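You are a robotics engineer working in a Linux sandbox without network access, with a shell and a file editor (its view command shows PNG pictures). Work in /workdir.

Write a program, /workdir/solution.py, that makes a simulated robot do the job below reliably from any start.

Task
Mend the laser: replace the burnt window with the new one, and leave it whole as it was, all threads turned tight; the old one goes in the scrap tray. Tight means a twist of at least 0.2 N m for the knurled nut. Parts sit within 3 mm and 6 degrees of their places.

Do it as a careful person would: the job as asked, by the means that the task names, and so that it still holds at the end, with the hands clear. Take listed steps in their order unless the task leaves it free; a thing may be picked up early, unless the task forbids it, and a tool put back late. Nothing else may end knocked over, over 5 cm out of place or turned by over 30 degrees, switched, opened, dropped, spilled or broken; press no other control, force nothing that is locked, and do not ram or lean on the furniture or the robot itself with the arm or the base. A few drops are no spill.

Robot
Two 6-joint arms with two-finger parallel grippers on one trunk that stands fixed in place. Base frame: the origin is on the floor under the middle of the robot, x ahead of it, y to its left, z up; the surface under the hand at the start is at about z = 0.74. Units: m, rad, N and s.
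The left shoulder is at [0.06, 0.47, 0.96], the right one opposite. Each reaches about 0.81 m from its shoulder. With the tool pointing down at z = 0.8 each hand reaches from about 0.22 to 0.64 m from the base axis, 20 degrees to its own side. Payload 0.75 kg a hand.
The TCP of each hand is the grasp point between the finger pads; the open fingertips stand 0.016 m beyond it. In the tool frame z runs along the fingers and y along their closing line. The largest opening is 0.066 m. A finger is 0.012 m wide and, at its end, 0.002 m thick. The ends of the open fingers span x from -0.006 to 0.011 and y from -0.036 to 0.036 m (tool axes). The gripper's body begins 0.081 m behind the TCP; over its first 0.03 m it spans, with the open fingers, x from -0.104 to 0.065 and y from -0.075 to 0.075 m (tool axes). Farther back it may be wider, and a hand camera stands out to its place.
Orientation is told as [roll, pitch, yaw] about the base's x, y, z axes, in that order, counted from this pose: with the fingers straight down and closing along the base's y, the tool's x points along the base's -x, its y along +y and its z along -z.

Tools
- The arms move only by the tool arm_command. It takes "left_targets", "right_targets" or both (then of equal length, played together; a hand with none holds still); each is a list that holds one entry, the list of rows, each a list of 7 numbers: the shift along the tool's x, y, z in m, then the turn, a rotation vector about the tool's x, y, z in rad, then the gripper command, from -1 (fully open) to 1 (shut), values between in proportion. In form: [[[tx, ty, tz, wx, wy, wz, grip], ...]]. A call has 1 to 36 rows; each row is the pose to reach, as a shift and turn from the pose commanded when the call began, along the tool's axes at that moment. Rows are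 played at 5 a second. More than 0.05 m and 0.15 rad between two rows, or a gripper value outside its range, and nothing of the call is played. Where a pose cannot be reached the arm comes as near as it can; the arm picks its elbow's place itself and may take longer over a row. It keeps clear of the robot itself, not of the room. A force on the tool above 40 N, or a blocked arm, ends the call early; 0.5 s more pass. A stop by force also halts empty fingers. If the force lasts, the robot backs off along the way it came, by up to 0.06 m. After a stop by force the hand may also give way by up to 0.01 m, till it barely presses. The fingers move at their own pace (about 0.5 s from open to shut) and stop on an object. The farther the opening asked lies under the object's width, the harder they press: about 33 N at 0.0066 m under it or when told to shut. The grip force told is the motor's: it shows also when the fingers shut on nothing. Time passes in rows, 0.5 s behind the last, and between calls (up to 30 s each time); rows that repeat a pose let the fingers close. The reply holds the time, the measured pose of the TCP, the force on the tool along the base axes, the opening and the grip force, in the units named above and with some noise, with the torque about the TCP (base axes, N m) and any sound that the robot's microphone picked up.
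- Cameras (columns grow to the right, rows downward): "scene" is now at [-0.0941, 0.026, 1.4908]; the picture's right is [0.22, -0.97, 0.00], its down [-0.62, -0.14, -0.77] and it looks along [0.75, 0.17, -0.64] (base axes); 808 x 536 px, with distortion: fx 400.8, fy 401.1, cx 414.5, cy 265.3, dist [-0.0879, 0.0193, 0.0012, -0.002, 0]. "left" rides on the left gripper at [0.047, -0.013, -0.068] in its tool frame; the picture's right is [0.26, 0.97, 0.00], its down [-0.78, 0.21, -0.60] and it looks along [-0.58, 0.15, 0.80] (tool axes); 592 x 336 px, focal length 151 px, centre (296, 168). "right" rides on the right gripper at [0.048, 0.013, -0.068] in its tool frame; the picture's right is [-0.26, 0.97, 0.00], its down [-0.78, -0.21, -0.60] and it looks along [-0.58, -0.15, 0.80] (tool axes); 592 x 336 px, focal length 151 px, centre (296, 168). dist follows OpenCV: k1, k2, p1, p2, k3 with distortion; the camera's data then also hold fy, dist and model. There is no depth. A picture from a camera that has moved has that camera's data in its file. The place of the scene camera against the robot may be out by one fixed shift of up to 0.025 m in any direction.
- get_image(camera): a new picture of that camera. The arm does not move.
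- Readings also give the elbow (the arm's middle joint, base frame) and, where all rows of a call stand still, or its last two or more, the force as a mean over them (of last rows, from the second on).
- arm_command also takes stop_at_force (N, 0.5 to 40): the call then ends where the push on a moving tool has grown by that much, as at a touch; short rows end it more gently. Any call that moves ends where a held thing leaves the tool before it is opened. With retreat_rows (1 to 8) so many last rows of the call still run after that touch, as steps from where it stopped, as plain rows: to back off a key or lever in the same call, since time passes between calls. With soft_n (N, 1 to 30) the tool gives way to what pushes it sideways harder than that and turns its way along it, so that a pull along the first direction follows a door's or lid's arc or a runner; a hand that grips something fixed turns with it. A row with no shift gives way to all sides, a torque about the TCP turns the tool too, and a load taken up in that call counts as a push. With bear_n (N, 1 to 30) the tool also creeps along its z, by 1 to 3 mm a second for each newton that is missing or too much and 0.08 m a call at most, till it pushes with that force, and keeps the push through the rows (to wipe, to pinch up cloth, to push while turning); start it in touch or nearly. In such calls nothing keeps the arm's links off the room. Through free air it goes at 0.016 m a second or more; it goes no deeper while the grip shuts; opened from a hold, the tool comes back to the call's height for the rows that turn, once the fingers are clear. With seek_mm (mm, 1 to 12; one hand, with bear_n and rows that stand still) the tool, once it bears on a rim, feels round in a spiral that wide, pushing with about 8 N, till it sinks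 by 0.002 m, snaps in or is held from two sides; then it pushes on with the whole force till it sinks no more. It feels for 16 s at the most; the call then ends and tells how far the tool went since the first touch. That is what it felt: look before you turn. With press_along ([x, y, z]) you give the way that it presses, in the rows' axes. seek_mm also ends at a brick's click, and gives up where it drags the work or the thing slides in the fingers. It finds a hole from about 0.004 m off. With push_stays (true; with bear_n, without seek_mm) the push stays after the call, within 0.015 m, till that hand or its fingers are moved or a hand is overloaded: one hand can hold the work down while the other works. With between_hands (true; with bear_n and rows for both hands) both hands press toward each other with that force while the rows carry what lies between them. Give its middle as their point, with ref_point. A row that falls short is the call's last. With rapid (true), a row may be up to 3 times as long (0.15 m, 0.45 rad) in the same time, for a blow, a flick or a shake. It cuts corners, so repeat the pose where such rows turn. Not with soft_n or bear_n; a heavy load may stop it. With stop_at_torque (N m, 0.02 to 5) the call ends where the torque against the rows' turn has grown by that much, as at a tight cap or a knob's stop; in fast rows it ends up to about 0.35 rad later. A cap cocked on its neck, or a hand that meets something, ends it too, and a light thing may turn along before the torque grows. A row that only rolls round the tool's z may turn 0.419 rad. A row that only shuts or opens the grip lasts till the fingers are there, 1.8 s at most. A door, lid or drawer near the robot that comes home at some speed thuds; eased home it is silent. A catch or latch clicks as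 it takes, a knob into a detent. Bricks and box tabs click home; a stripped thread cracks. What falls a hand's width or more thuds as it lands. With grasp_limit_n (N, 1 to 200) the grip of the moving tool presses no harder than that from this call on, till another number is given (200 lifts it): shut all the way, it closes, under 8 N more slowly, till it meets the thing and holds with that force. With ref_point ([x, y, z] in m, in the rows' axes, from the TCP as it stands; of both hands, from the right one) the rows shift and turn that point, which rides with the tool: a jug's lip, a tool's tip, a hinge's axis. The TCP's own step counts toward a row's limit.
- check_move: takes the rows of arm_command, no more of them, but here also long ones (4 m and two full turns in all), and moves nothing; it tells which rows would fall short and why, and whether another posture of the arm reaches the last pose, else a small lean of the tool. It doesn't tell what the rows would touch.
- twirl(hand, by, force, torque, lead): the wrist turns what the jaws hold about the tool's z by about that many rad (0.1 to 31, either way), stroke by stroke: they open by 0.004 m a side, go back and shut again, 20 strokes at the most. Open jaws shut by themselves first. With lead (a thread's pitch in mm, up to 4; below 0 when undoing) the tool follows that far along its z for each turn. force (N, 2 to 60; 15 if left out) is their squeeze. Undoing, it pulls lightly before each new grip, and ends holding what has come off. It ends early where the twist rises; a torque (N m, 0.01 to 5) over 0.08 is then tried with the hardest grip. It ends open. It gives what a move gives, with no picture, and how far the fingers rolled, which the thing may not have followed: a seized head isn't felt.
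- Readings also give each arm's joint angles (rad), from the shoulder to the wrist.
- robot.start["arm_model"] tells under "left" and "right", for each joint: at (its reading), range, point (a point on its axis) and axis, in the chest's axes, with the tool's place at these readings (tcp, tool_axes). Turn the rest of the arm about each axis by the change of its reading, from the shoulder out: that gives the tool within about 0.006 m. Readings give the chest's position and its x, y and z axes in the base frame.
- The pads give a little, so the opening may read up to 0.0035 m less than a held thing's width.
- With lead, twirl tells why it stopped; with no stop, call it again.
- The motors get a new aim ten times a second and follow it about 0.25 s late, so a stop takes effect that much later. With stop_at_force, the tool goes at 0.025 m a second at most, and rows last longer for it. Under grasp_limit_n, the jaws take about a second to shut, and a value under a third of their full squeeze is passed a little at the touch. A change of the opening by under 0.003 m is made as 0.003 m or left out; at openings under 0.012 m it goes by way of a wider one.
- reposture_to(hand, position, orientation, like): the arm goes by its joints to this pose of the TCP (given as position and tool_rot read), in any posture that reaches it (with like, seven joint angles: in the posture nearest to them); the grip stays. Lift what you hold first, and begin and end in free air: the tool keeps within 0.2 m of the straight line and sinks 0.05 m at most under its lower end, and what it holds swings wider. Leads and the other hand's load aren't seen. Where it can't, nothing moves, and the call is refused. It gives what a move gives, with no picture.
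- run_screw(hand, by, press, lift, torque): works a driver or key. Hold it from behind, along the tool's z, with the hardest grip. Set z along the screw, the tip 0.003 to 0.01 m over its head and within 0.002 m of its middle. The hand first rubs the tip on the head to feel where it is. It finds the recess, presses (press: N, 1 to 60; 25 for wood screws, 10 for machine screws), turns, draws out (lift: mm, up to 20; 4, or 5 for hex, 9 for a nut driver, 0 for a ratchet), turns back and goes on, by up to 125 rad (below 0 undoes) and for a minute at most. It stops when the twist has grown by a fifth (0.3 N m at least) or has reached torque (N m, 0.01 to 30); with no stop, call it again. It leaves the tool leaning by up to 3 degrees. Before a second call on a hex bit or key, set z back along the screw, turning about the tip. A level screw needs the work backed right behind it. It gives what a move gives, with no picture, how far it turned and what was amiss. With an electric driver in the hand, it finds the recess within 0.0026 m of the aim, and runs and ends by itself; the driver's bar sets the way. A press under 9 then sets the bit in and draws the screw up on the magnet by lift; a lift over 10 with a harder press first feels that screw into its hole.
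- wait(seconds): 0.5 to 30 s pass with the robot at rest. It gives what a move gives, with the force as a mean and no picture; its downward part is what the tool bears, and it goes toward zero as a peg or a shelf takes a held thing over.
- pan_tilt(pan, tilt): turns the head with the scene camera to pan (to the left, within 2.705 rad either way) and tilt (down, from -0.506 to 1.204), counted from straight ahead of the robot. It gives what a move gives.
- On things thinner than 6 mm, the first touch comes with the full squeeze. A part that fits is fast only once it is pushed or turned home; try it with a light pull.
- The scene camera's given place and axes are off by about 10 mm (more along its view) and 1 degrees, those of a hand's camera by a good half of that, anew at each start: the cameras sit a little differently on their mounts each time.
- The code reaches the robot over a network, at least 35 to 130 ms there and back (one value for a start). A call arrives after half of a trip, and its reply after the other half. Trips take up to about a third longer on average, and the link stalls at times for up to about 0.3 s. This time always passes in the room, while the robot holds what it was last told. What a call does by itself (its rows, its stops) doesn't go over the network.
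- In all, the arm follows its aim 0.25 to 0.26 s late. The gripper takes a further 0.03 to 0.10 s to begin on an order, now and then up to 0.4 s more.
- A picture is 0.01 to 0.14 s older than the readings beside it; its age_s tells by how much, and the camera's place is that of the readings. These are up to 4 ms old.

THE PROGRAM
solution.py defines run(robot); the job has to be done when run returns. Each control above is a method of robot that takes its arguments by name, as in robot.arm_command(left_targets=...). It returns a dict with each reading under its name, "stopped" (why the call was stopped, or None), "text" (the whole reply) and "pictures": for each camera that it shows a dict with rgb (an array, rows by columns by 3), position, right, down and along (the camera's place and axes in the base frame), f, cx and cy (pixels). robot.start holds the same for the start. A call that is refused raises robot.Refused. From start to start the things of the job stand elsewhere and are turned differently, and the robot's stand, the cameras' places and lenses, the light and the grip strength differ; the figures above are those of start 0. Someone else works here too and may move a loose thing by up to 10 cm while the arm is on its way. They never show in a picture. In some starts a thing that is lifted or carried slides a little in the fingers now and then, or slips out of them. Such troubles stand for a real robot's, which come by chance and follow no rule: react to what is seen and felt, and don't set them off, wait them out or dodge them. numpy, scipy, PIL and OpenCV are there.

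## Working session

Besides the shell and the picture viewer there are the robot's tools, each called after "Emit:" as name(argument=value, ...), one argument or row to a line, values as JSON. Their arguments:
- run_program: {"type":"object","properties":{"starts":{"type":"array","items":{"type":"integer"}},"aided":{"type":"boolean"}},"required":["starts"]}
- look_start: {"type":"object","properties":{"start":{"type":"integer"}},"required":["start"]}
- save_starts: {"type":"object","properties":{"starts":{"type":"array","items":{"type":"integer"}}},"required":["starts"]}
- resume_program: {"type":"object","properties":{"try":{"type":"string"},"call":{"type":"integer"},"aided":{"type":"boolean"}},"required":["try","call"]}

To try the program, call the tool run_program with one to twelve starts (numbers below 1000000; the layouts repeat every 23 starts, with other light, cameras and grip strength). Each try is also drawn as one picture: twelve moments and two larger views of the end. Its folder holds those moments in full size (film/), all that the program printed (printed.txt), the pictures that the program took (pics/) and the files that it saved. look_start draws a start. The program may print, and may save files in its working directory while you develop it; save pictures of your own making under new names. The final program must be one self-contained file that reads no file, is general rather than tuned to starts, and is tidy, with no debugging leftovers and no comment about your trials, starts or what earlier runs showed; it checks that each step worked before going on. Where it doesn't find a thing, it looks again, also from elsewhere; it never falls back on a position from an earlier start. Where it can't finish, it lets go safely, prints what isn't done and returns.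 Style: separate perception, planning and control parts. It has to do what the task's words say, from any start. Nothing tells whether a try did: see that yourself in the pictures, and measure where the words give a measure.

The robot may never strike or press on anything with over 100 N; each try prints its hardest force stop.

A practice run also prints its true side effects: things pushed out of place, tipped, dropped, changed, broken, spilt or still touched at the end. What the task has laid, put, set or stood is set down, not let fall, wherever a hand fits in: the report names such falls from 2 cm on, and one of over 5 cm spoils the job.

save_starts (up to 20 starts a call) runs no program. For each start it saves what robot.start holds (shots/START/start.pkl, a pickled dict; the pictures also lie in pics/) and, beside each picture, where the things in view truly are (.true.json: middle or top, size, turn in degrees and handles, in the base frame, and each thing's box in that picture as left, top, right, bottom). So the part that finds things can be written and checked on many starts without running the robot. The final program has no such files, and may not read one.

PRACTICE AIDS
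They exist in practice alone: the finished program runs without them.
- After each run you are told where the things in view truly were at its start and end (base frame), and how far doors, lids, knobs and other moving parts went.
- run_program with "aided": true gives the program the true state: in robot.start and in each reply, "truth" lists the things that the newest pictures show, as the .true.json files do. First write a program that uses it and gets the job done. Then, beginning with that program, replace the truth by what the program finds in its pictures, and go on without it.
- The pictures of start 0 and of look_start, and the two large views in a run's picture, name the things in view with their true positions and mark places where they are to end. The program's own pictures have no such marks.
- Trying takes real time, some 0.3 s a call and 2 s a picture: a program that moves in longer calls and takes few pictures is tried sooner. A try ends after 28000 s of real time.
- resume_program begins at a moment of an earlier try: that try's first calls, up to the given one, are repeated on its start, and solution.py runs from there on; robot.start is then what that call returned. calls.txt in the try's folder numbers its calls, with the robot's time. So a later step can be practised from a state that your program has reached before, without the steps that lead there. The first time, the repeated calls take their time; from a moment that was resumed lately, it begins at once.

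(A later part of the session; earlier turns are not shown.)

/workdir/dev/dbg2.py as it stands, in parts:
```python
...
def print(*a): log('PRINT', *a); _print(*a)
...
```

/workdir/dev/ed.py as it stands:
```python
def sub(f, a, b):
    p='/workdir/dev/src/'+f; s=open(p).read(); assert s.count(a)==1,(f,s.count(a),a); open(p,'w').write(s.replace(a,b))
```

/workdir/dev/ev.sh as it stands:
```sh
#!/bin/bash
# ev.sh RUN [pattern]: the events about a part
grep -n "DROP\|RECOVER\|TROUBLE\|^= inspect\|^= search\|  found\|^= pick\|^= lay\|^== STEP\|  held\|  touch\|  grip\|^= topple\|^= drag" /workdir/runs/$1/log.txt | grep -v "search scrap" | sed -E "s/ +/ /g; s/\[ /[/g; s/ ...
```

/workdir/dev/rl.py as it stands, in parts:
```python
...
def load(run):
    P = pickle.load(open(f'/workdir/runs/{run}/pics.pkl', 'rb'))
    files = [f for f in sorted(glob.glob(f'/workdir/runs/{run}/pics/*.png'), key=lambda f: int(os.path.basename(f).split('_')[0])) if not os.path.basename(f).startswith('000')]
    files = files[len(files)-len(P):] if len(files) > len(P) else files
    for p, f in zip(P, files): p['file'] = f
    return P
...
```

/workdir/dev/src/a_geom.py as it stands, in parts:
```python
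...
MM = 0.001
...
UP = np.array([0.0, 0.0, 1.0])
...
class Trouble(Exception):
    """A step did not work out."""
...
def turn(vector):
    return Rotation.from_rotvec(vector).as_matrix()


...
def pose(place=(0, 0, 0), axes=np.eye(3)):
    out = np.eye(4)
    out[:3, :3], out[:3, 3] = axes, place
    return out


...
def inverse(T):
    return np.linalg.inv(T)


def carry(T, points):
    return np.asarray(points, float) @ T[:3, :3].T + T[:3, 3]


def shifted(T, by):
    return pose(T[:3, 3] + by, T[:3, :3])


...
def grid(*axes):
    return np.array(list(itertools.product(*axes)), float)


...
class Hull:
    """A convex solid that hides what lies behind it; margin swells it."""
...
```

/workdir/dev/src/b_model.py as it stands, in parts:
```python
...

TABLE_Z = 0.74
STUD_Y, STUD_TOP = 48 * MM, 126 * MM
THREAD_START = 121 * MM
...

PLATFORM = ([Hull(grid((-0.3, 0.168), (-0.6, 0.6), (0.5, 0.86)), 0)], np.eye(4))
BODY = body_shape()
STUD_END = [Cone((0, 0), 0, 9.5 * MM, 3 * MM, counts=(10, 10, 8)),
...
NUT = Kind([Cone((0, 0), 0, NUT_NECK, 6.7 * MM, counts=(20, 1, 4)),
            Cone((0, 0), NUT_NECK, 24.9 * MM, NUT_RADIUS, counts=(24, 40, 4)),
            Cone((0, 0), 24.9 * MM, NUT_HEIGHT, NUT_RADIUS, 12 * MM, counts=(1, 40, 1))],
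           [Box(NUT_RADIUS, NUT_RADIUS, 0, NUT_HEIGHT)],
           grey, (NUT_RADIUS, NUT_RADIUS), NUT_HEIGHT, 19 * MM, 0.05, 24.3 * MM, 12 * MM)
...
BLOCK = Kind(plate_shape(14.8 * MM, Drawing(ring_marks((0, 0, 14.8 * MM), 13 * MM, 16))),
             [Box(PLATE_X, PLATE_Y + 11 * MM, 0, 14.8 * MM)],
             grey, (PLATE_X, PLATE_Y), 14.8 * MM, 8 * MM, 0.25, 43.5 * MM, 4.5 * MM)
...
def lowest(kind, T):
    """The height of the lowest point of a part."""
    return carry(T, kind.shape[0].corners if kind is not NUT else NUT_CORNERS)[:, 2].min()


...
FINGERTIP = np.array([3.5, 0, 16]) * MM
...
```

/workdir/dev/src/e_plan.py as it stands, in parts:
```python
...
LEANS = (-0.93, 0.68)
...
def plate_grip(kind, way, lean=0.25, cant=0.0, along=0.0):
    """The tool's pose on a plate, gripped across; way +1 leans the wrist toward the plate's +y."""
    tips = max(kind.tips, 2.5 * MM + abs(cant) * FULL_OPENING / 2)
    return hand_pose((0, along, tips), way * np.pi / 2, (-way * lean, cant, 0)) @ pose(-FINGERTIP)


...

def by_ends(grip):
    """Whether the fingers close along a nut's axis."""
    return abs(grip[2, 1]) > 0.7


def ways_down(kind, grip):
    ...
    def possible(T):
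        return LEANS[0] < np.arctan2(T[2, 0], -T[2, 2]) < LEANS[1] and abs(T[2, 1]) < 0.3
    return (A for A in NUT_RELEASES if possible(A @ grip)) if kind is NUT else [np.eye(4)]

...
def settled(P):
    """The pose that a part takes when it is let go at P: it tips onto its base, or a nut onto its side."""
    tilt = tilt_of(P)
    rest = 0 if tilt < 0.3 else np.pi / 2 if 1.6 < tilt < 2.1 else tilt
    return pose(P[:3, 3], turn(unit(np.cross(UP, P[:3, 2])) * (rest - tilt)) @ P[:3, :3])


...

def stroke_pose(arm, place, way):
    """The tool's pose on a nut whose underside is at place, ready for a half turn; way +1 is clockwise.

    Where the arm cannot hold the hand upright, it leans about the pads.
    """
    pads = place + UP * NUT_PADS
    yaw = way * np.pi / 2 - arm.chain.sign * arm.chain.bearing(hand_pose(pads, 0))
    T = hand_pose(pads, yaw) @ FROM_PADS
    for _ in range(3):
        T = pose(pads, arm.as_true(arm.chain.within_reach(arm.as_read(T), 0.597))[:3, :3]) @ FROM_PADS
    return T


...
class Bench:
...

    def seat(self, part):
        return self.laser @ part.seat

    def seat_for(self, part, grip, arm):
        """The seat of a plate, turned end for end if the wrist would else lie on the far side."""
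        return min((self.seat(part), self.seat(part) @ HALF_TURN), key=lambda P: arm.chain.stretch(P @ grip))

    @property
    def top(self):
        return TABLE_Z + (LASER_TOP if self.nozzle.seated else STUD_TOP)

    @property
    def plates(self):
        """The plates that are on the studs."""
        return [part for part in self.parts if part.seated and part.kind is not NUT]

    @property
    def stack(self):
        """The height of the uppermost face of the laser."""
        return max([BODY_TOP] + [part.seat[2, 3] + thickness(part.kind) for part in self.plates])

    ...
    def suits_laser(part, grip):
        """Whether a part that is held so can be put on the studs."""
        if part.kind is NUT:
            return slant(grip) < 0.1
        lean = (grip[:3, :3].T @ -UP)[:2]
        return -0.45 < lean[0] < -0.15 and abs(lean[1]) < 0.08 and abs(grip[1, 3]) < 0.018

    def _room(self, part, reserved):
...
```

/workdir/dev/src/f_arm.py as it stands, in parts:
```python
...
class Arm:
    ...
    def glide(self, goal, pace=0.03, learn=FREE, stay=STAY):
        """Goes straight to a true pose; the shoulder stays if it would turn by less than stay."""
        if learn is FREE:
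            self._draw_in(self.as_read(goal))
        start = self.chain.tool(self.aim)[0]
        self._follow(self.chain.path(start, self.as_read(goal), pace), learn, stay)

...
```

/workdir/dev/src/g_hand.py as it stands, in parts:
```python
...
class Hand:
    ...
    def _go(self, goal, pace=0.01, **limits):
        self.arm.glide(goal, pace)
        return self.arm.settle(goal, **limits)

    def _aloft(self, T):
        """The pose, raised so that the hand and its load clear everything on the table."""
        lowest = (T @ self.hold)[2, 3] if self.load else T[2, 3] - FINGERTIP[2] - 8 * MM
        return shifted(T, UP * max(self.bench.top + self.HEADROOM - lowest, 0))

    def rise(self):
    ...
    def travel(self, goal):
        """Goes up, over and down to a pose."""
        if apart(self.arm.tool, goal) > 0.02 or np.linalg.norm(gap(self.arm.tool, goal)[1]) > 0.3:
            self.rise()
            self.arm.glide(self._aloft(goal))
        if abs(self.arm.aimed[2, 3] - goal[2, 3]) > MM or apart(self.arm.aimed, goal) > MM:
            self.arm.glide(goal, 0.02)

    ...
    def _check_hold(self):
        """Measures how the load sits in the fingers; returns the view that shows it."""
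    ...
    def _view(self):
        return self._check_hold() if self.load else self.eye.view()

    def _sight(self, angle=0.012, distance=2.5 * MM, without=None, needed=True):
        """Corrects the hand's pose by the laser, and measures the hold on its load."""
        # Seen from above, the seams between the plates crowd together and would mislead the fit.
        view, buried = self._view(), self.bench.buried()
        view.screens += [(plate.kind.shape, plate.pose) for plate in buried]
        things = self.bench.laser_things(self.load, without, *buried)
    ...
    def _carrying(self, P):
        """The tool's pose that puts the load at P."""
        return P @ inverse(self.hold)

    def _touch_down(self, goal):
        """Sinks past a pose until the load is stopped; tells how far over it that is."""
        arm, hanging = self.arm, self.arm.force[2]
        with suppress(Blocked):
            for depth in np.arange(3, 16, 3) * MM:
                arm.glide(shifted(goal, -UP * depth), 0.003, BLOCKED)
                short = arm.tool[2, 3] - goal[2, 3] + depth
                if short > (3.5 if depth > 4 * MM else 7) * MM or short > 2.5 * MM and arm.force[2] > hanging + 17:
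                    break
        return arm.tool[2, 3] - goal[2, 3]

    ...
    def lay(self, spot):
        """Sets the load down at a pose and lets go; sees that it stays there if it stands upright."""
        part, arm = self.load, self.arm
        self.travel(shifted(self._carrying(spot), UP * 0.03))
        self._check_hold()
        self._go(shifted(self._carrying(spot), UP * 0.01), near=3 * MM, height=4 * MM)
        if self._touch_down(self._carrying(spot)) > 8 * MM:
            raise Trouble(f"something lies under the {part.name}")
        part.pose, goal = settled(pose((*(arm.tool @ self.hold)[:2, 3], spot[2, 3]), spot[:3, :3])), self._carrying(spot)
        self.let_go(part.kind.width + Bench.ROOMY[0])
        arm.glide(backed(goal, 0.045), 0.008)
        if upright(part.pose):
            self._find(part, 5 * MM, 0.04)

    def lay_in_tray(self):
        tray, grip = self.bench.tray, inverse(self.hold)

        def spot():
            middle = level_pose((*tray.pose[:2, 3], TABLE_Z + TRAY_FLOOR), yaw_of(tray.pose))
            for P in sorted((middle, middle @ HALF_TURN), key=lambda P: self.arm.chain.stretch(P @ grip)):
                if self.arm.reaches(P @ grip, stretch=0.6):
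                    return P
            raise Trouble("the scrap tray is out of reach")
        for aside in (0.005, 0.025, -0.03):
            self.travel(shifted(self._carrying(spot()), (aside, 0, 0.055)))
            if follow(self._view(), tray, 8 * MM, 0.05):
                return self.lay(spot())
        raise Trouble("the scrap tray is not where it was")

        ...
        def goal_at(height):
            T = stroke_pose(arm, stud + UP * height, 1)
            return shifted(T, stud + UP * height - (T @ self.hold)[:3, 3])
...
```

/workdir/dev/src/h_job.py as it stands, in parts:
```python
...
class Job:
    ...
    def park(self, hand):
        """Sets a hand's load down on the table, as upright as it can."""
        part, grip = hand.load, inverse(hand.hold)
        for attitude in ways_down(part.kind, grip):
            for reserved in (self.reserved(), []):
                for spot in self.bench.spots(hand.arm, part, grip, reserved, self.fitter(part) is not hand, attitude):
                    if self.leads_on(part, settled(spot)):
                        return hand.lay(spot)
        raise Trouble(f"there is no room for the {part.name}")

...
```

View /tmp/a.png

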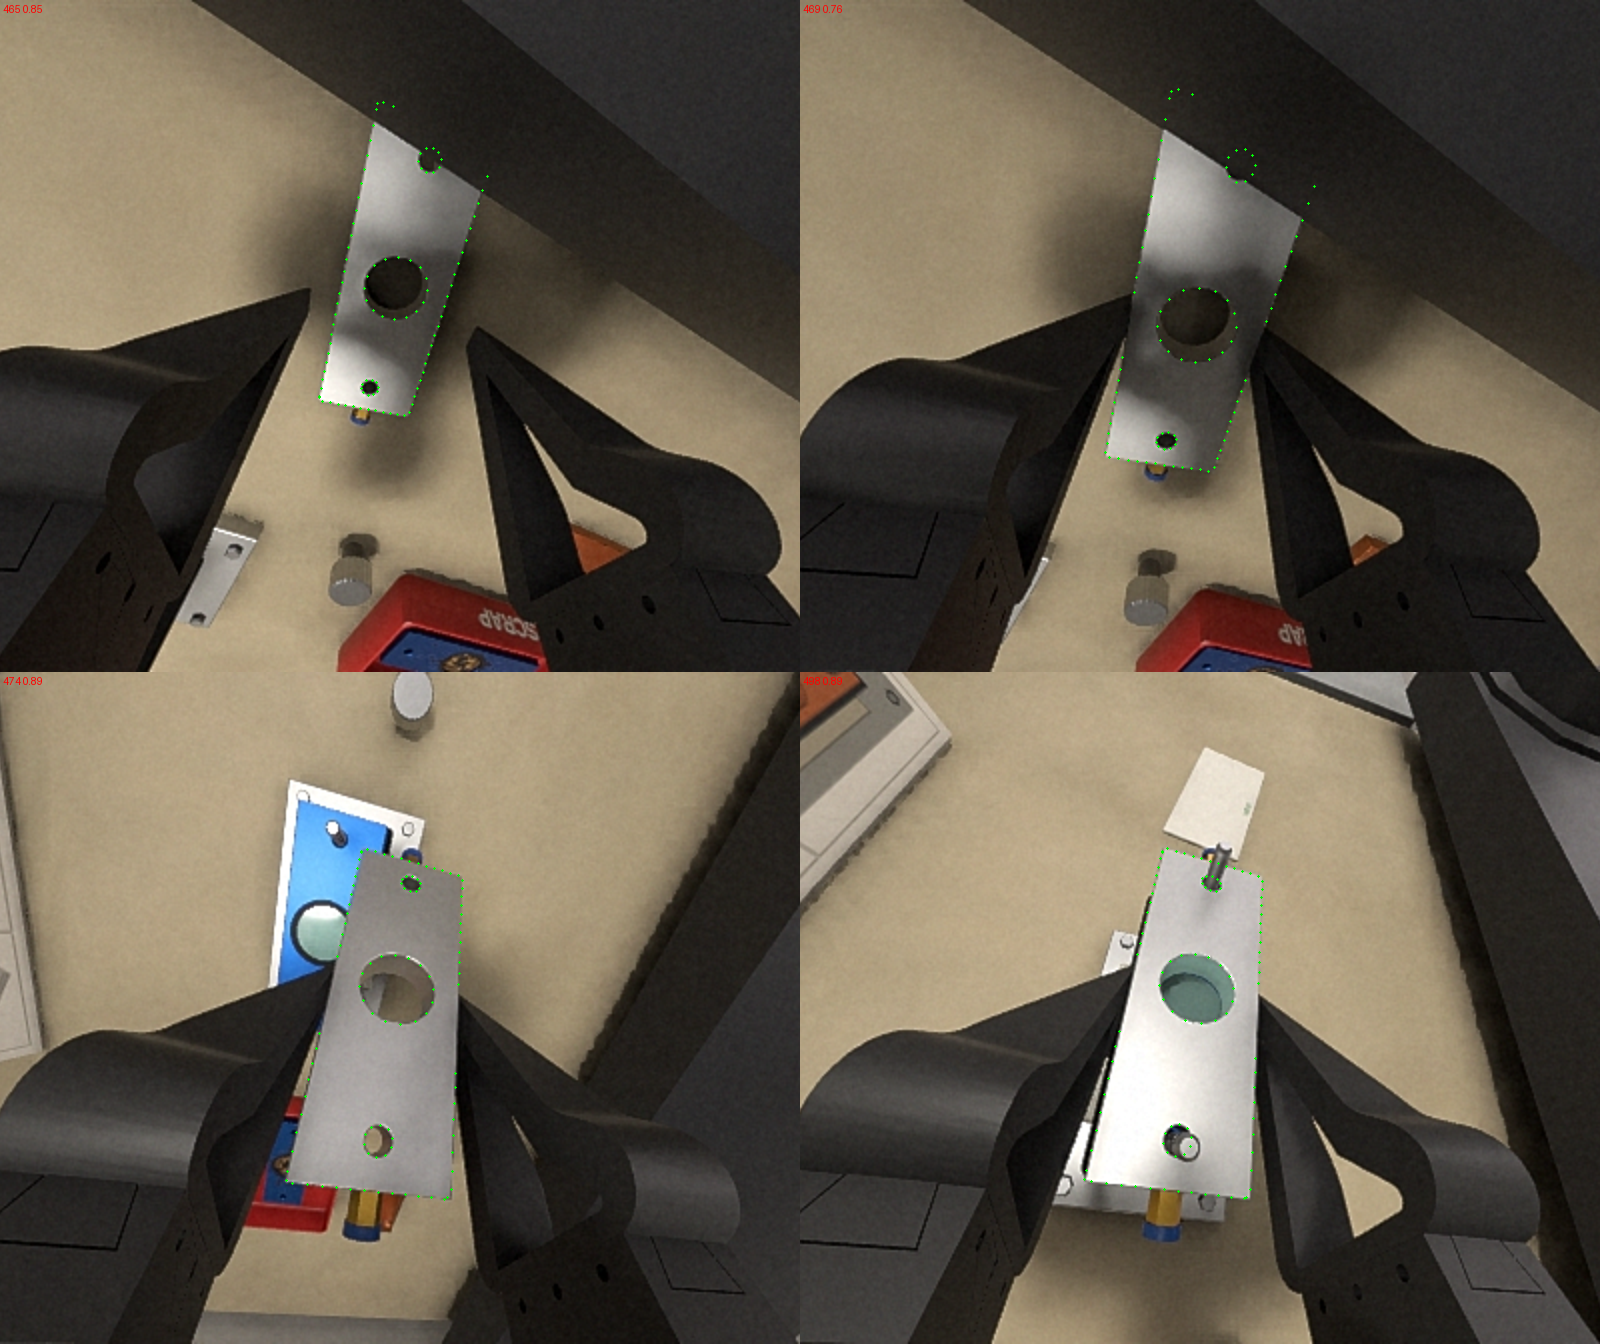

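```bash
cd /workdir; cat > /tmp/e.py <<'EOF'
exec(open('/workdir/dev/ed.py').read())
sub('b_model.py', '''PLATFORM = ([Hull(grid((-0.3, 0.168), (-0.6, 0.6), (0.5, 0.86)), 0)], np.eye(4))
''', '''PLATFORM = ([Hull(grid((-0.3, PLATFORM_X), (-0.6, 0.6), (0.5, 0.86)), 0)], np.eye(4))
''')
sub('b_model.py', '''TABLE_Z = 0.74
''', '''TABLE_Z, PLATFORM_X = 0.74, 0.168
''')
sub('e_plan.py', '''def by_ends(grip):
''', '''def lean_of(T):
    """How far a hand leans about its closing line; above zero its camera is on the upper side."""
    return np.arctan2(T[2, 0], -T[2, 2])


def by_ends(grip):
''')
sub('e_plan.py', '''        return LEANS[0] < np.arctan2(T[2, 0], -T[2, 2]) < LEANS[1] and abs(T[2, 1]) < 0.3
''', '''        return LEANS[0] < lean_of(T) < LEANS[1] and abs(T[2, 1]) < 0.3
''')
sub('e_plan.py', '''def stroke_pose(arm, place, way):
''', '''def eased(kind, grip):
    """The grip on a part when it is set down: the table swings back a plate that hangs steeply between the pads."""
    excess = 0 if kind is NUT else lean_of(grip) - np.clip(lean_of(grip), -0.5, 0.58)
    return grip @ pose(FINGERTIP) @ pose(axes=turn((0, -excess, 0))) @ pose(-FINGERTIP)


def stroke_pose(arm, place, way):
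''')
sub('e_plan.py', '''        lean = (grip[:3, :3].T @ -UP)[:2]
        return -0.45 < lean[0] < -0.15 and abs(lean[1]) < 0.08 and abs(grip[1, 3]) < 0.018
''', '''        return 0.15 < lean_of(grip) < 0.47 and abs(grip[2, 1]) < 0.08 and abs(grip[1, 3]) < 0.018
''')
sub('g_hand.py', '''        lowest = (T @ self.hold)[2, 3] if self.load else T[2, 3] - FINGERTIP[2] - 8 * MM
        return shifted(T, UP * max(self.bench.top + self.HEADROOM - lowest, 0))
''', '''        low = lowest(self.load.kind, T @ self.hold) if self.load else T[2, 3] - FINGERTIP[2] - 8 * MM
        return shifted(T, UP * max(self.bench.top + self.HEADROOM - low, 0))
''')
sub('g_hand.py', '''        self._check_hold()
        part.pose, part.tried = None, []
''', '''        self._check_hold()
        # The robot's platform overhangs the table.
        under = PLATFORM_X + 0.012 - carry(self.arm.tool @ self.hold, part.underside)[:, 0].min()
        if under > 0:
            self.arm.glide(shifted(self.arm.aimed, (under, 0, 0)), 0.005)
        part.pose, part.tried = None, []
''')
sub('g_hand.py', '''        self.travel(shifted(self._carrying(spot), UP * 0.03))
        self._check_hold()
        self._go(shifted(self._carrying(spot), UP * 0.01), near=3 * MM, height=4 * MM)
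        if self._touch_down(self._carrying(spot)) > 8 * MM:
            raise Trouble(f"something lies under the {part.name}")
        part.pose, goal = settled(pose((*(arm.tool @ self.hold)[:2, 3], spot[2, 3]), spot[:3, :3])), self._carrying(spot)
''', '''        goal = spot @ self.laying_grip
        self.travel(shifted(goal, UP * (0.03 + lowest(part.kind, spot) - lowest(part.kind, goal @ self.hold))))
        self._check_hold()
        self.hold, goal = inverse(self.laying_grip), spot @ self.laying_grip
        self._go(shifted(goal, UP * 0.01), near=3 * MM, height=4 * MM)
        if self._touch_down(goal) > 8 * MM:
            raise Trouble(f"something lies under the {part.name}")
        part.pose = settled(pose((*(arm.tool @ self.hold)[:2, 3], spot[2, 3]), spot[:3, :3]))
''')
sub('g_hand.py', '''    def _touch_down(self, goal):
''', '''    @property
    def laying_grip(self):
        return eased(self.load.kind, inverse(self.hold))

    def _touch_down(self, goal):
''')
sub('g_hand.py', '''        tray, grip = self.bench.tray, inverse(self.hold)
''', '''        tray, grip = self.bench.tray, self.laying_grip
''')
sub('g_hand.py', '''            self.travel(shifted(self._carrying(spot()), (aside, 0, 0.055)))
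''', '''            self.travel(shifted(spot() @ grip, (aside, 0, 0.055)))
''')
sub('h_job.py', '''        part, grip = hand.load, inverse(hand.hold)
''', '''        part, grip = hand.load, hand.laying_grip
''')
sub('g_hand.py', '''        self._check_hold()
        self._go(shifted(goal_at(STUD_TOP + 0.02), aside), near=3 * MM, height=4 * MM)
''', '''        self._check_hold()
        if not 0 < lean_of(inverse(self.hold)) < 0.6:
            raise Trouble("it has swung round between the fingers")
        self._go(shifted(goal_at(STUD_TOP + 0.02), aside), near=3 * MM, height=4 * MM)
''')
EOF
python3 /tmp/e.py; dev/mk.sh; cat > /tmp/a.py <<'EOF'
exec(open('/workdir/dev/rl.py').read())
for way in (1,-1):
  for lean in (0.25,1.03,-0.9):
    g=plate_grip(BLOCK,way,lean); e=eased(BLOCK,g)
    print(way,lean,round(lean_of(g),2),round(lean_of(e),2),carry(g,FINGERTIP),carry(e,FINGERTIP))
EOF
python3 /tmp/a.py; grep -n "_carrying" dev/src/*.py; ls runs/056_start372/state*
```

```text
1 0.25 0.25 0.25 [0. 0. 0.] [0. 0. 0.]
1 1.03 1.03 0.58 [0. 0. 0.] [0. 0. 0.]
1 -0.9 -0.9 -0.5 [0. 0. 0.] [0. 0. 0.]
-1 0.25 0.25 0.25 [0. 0. 0.] [0. 0. 0.]
-1 1.03 1.03 0.58 [0. 0. 0.] [0. 0. 0.]
-1 -0.9 -0.9 -0.5 [0. 0. 0.] [0. 0. 0.]
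dev/src/g_hand.py:187:    def _carrying(self, P):
dev/src/g_hand.py:304:        return self._carrying(shifted(seat, UP * (height - self.load.seat[2, 3])))
runs/056_start372/state05_455.py
runs/056_start372/state05_500.py
runs/056_start372/state05_506.py
runs/056_start372/state05_507.py
runs/056_start372/state05_508.py
runs/056_start372/state05_509.py
runs/056_start372/state06_411.py
runs/056_start372/state07_374.py
runs/056_start372/state08_330.py
runs/056_start372/state08_360.py
runs/056_start372/state09_291.py
runs/056_start372/state10_177.py
runs/056_start372/state11_83.py
runs/056_start372/state12_52.py
```

```bash
cd /workdir; cat > /tmp/e.py <<'EOF'
exec(open('/workdir/dev/ed.py').read())
sub('g_hand.py', '''    def _carrying(self, P):
        """The tool's pose that puts the load at P."""
        return P @ inverse(self.hold)

''', '')
sub('g_hand.py', '''        return self._carrying(shifted(seat, UP * (height - self.load.seat[2, 3])))
''', '''        return shifted(seat, UP * (height - self.load.seat[2, 3])) @ inverse(self.hold)
''')
EOF
python3 /tmp/e.py; dev/mk.sh dev/dbg.py runs/056_start372/state05_506.py dev/dbg2.py
```

```text
(no output)
```

Emit:
resume_program(
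  try="056_start372",
  call=506,
)

```text
start 372: the program ran to its end; ended at 2019 s after 573 calls; force stops 0; side effects: none; picture: runs/057_start372/film.png
truly, at the start (base frame, m): new window middle [0.439, -0.178, 0.75], turned 43.0 degrees; air jet block middle [0.443, 0.01, 0.84], turned -90.0 degrees; copper nozzle middle [0.443, 0.01, 0.865], turned -90.0 degrees; knurled nut middle [0.443, 0.058, 0.868], turned -90.0 degrees; knurled nut middle [0.443, -0.038, 0.868], turned -90.0 degrees; burnt window middle [0.443, 0.01, 0.826], turned -90.0 degrees; scrap tray top [0.448, 0.28, 0.744], turned -90.0 degrees; scrap tray middle [0.448, 0.28, 0.755], turned -90.0 degrees; clean pad middle [0.429, -0.265, 0.742], turned -99.0 degrees
truly, at the end (base frame, m): new window middle [0.443, 0.01, 0.826], turned -90.0 degrees; air jet block middle [0.443, 0.01, 0.84], turned -90.0 degrees; copper nozzle middle [0.443, 0.009, 0.865], turned -90.0 degrees; knurled nut middle [0.443, 0.058, 0.868], turned 3.0 degrees; knurled nut middle [0.443, -0.038, 0.868], turned 64.0 degrees; burnt window middle [0.45, 0.279, 0.75], turned -91.0 degrees; scrap tray top [0.448, 0.28, 0.744], turned -90.0 degrees; scrap tray middle [0.448, 0.28, 0.755], turned -90.0 degrees; clean pad middle [0.429, -0.265, 0.742], turned -99.0 degrees
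Could not yet put on the air jet block: resumed.
Could not yet screw the right nut tight: it slipped out of the fingers.
Could not yet screw the right nut tight: it slipped out of the fingers.
Could not yet screw the right nut tight: the right nut is not where it was.
Could not yet screw the right nut tight: the right nut is not where it was.
The laser is mended, and the burnt window lies in the scrap tray.
```

```bash
cd /workdir; W=170 dev/ev.sh 057_start372 | head -90
```

```text
3:== STEP put on the air jet block t=887 real=601
6:-- RECOVER state05_3
13: held [463. 447.6 794.9] [20.4 -21.4 -88.8] in [-4.4 -0.1 18.4] []
19: touch -5.0 3
24: found [462.1 448.7 736.3] [0.6 -1.6 -90.5] []
25:= lay left done in 12
37: found [462.1 447.4 734.9] [0.2 -2.3 -90. ] []
42: found [461.2 448.2 735.4] [0.5 -2.6 -89.6] []
52: grip 43.3 [0.4 0.1 -0.1] 8
56: held [462.1 448.3 757.5] [1.2 -2.9 -89.5] in [3.1 0. 20.4] []
57:= pick left done in 22
64: held [411.7 17.8 898.4] [0.9 -0.9 -0.7] in [2.9 -0. 20.5] []
69: held [411.4 15.1 888.6] [0.2 -1. -0.8] in [3. -0.1 20.5] []
77: held [426.2 14.6 877.9] [0.3 -0.3 -1.5] in [3. -0.1 20.6] []
85: held [444.4 15.4 873.8] [0.4 -0.1 -0.8] in [3. -0.1 20.5] []
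99: held [443.7 13.7 858.3] [0.1 0. -1.2] in [3. -0.1 20.4] []
104: held [443.5 14.1 845.5] [-0.2 -0.2 -1.2] in [3. -0.1 20.4] []
107: touch -0.1 2
118:== STEP put on the nozzle t=990 real=689
128: found [333.8 326.6 739.9] [-0.1 -1.7 -0.6] []
137: found [332.8 328.2 739.4] [-0.4 -1.3 -0.1] []
143: grip 44.1 [-0.4 0.7 -0.7] 4
147: held [336.9 328.3 763.2] [-0.1 -2.7 0. ] in [1.5 -0.1 18.8] []
148:= pick left done in 18
155: held [413.1 17.4 895. ] [0.9 -1.2 -0.4] in [1.4 -0.2 18.8] []
162: held [410.1 16.1 886. ] [-0.1 -0.8 -0.7] in [1.4 -0.2 18.8] []
170: held [425.9 14.4 877.7] [0.1 -0.2 -1.1] in [1.4 -0.2 18.7] []
180: held [444.7 14.2 874.7] [0.1 -0.1 -1.1] in [1.4 -0.2 18.7] []
192: held [443.7 14.7 857.9] [-0.2 -0.4 -1.2] in [1.3 -0.3 18.9] []
196: held [443.9 14. 849.8] [0.1 0. -1.2] in [1.4 -0.3 18.7] []
199: touch 0.4 2
210:== STEP screw the left nut tight t=1061 real=758
220: found [390.2 158.4 739.3] [-0.1 -0. -0. ] []
225: found [390.6 158.2 739.4] [-0. -0. -0.] []
231: grip 23.9 [-0.3 0.9 -0.4] 4
235: held [389.8 159.6 757.8] [0.1 0.3 0.1] in [-2.7 0. 27.4] []
236:= pick left done in 16
246: held [445. 62.2 897.6] [4.6 -1.8 -46.5] in [-2.8 -0. 27.7] []
255: held [445.5 62.8 877.4] [4.8 -2.1 -46.5] in [-2.7 -0.1 27.6] []
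264: held [445.5 61.8 874. ] [4.5 -2. -46.6] in [-2.8 -0.1 27.7] []
273: touch 0.9 2
276: held [444.4 62.4 862.3] [4.5 -2.4 -46.6] in [-2.4 -0.1 27.3] []
359:== STEP screw the right nut tight t=1230 real=912
374: found [422.5 -127.7 738.9] [0. -0.1 180. ] []
379: found [422.1 -128.9 738.5] [0. -0.1 180. ] []
383: grip 24.3 [0.1 -0.4 1.2] 2
387: held [420.2 -130.1 753.8] [1. 0.7 179.9] in [-1.4 -0.3 25.1] []
388:= pick right done in 11
391:!! TROUBLE in start_nut: it slipped out of the fingers
394:-- RECOVER state02_230
580:= inspect [396. -126. 740.] [0. 0. 0.] -> 0.62 [423. -132.7 752.3] [64.5 -76.6 -76.3] []
581:= search right nut [423. -132.7 752.3] [64.5 -76.6 -76.3] []
593: found [423.8 -141.6 752.2] [63.6 -77.9 -77.5] []
598: found [424.9 -140.3 752. ] [63.8 -77.8 -77.2] []
602: grip 23.9 [-0.5 0. 0.2] 2
606: held [424.1 -143.4 765.6] [62.7 -78.1 -76.9] in [16. 0. 19.3] []
607:= pick right done in 11
609:!! TROUBLE in lay: it slipped out of the fingers
612:-- RECOVER state02_273
755:= inspect [474. -129. 740.] [0. 0. 0.] -> 0.48 [481.6 -144.9 746.9] [7.8 -92.6 -145. ] []
756:= search right nut [481.6 -144.9 746.9] [7.8 -92.6 -145. ] []
769:!! TROUBLE in _find: the right nut is not where it was
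772:-- RECOVER state02_310
913:= inspect [474. -129. 740.] [0. 0. 0.] -> 0.47 [482.5 -144.6 746.5] [10.8 -90.2 -141.1] []
914:= search right nut [482.5 -144.6 746.5] [10.8 -90.2 -141.1] []
929:!! TROUBLE in _find: the right nut is not where it was
932:-- RECOVER state02_350
1070:= inspect [474. -129. 740.] [0. 0. 0.] -> 0.47 [482. -144.7 745.9] [7.6 -92.8 -145.2] []
1071:= search right nut [482. -144.7 745.9] [7.6 -92.8 -145.2] []
1086: found [483.7 -145.2 746.3] [9.2 -91.8 -143.7] []
1091: found [482.9 -145. 746.5] [9.1 -91.8 -143.8] []
1095: grip 23.9 [0.3 -0.8 1. ] 2
1099: held [480.4 -147.5 760.2] [7.9 -92.4 -142.9] in [19.7 0.1 10.6] []
1100:= pick right done in 11
1110: held [370.1 -101.4 779.3] [65.3 -0.2 0.4] in [19.5 -0.2 11.3] []
1115: touch -1.4 2
1118:= lay right done in 13
1283:= inspect [366. -105. 740.] [0. 0. 0.] -> 0.59 [376.8 -95.1 745.9] [63.9 -1.5 -3.1] []
1284:= search right nut [376.8 -95.1 745.9] [63.9 -1.5 -3.1] []
1293: found [380.2 -94. 745.8] [63.8 -0.4 -1.3] []
1298: found [380.5 -94.5 746. ] [63.7 -0.2 -1.1] []
1303: grip 23.9 [-0.4 1. 0.5] 3
1308: held [380.8 -94.6 766.3] [65.8 -0.4 -1.2] in [16.3 -0.1 19.2] []
1309:= pick right done in 14
1316: held [321. -140.8 766.8] [0.2 -0.2 -0. ] in [16.2 -0.2 20.5] []
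1321: touch -0.2 2
1326: found [320.7 -137.5 741.1] [-0.2 -0.1 0. ] []
1327:= lay right done in 11
1341: found [322. -136.6 740.7] [-0.2 -0.1 0. ] []
1346: found [322.8 -136.7 740.3] [-0.2 -0. 0. ] []
```

```bash
cd /workdir; ls; ls dev dev/src; wc -l dev/src/*.py
```

```text
__pycache__
dev
pics
runs
shots
solution.py
start0
surv
dev:
Ts.pkl
cams6.pkl
dbg.py
dbg2.py
dbg3.py
dbg4.py
dbg5.py
dbg6.py
dbg7.py
ed.py
ev.sh
exp1.py
exp2.py
exp3.py
fing.pkl
fing.py
fing2.py
fr.py
fr2.py
fr3.py
g.pkl
geo1.py
geo2.py
geo3.py
he.py
kin.py
lib0.py
mk.sh
mont.py
mount.pkl
pnp0.py
rl.py
src
src_042
src_045
src_047
src_048
src_052
src_old
st.py
st2.py
t1.py
t_fall.py
t_new.py
t_nut.py
t_plan.py
t_sight.py
t_state.py
tr.sh
trk.py
x0.py
x1.py
x2.py
x3.py
zoom.py

dev/src:
a_geom.py
b_model.py
c_view.py
d_survey.py
e_chain.py
e_plan.py
f_arm.py
g_hand.py
h_job.py
   243 dev/src/a_geom.py
   165 dev/src/b_model.py
   210 dev/src/c_view.py
   282 dev/src/d_survey.py
   133 dev/src/e_chain.py
   339 dev/src/e_plan.py
   201 dev/src/f_arm.py
   544 dev/src/g_hand.py
   298 dev/src/h_job.py
  2415 total
```

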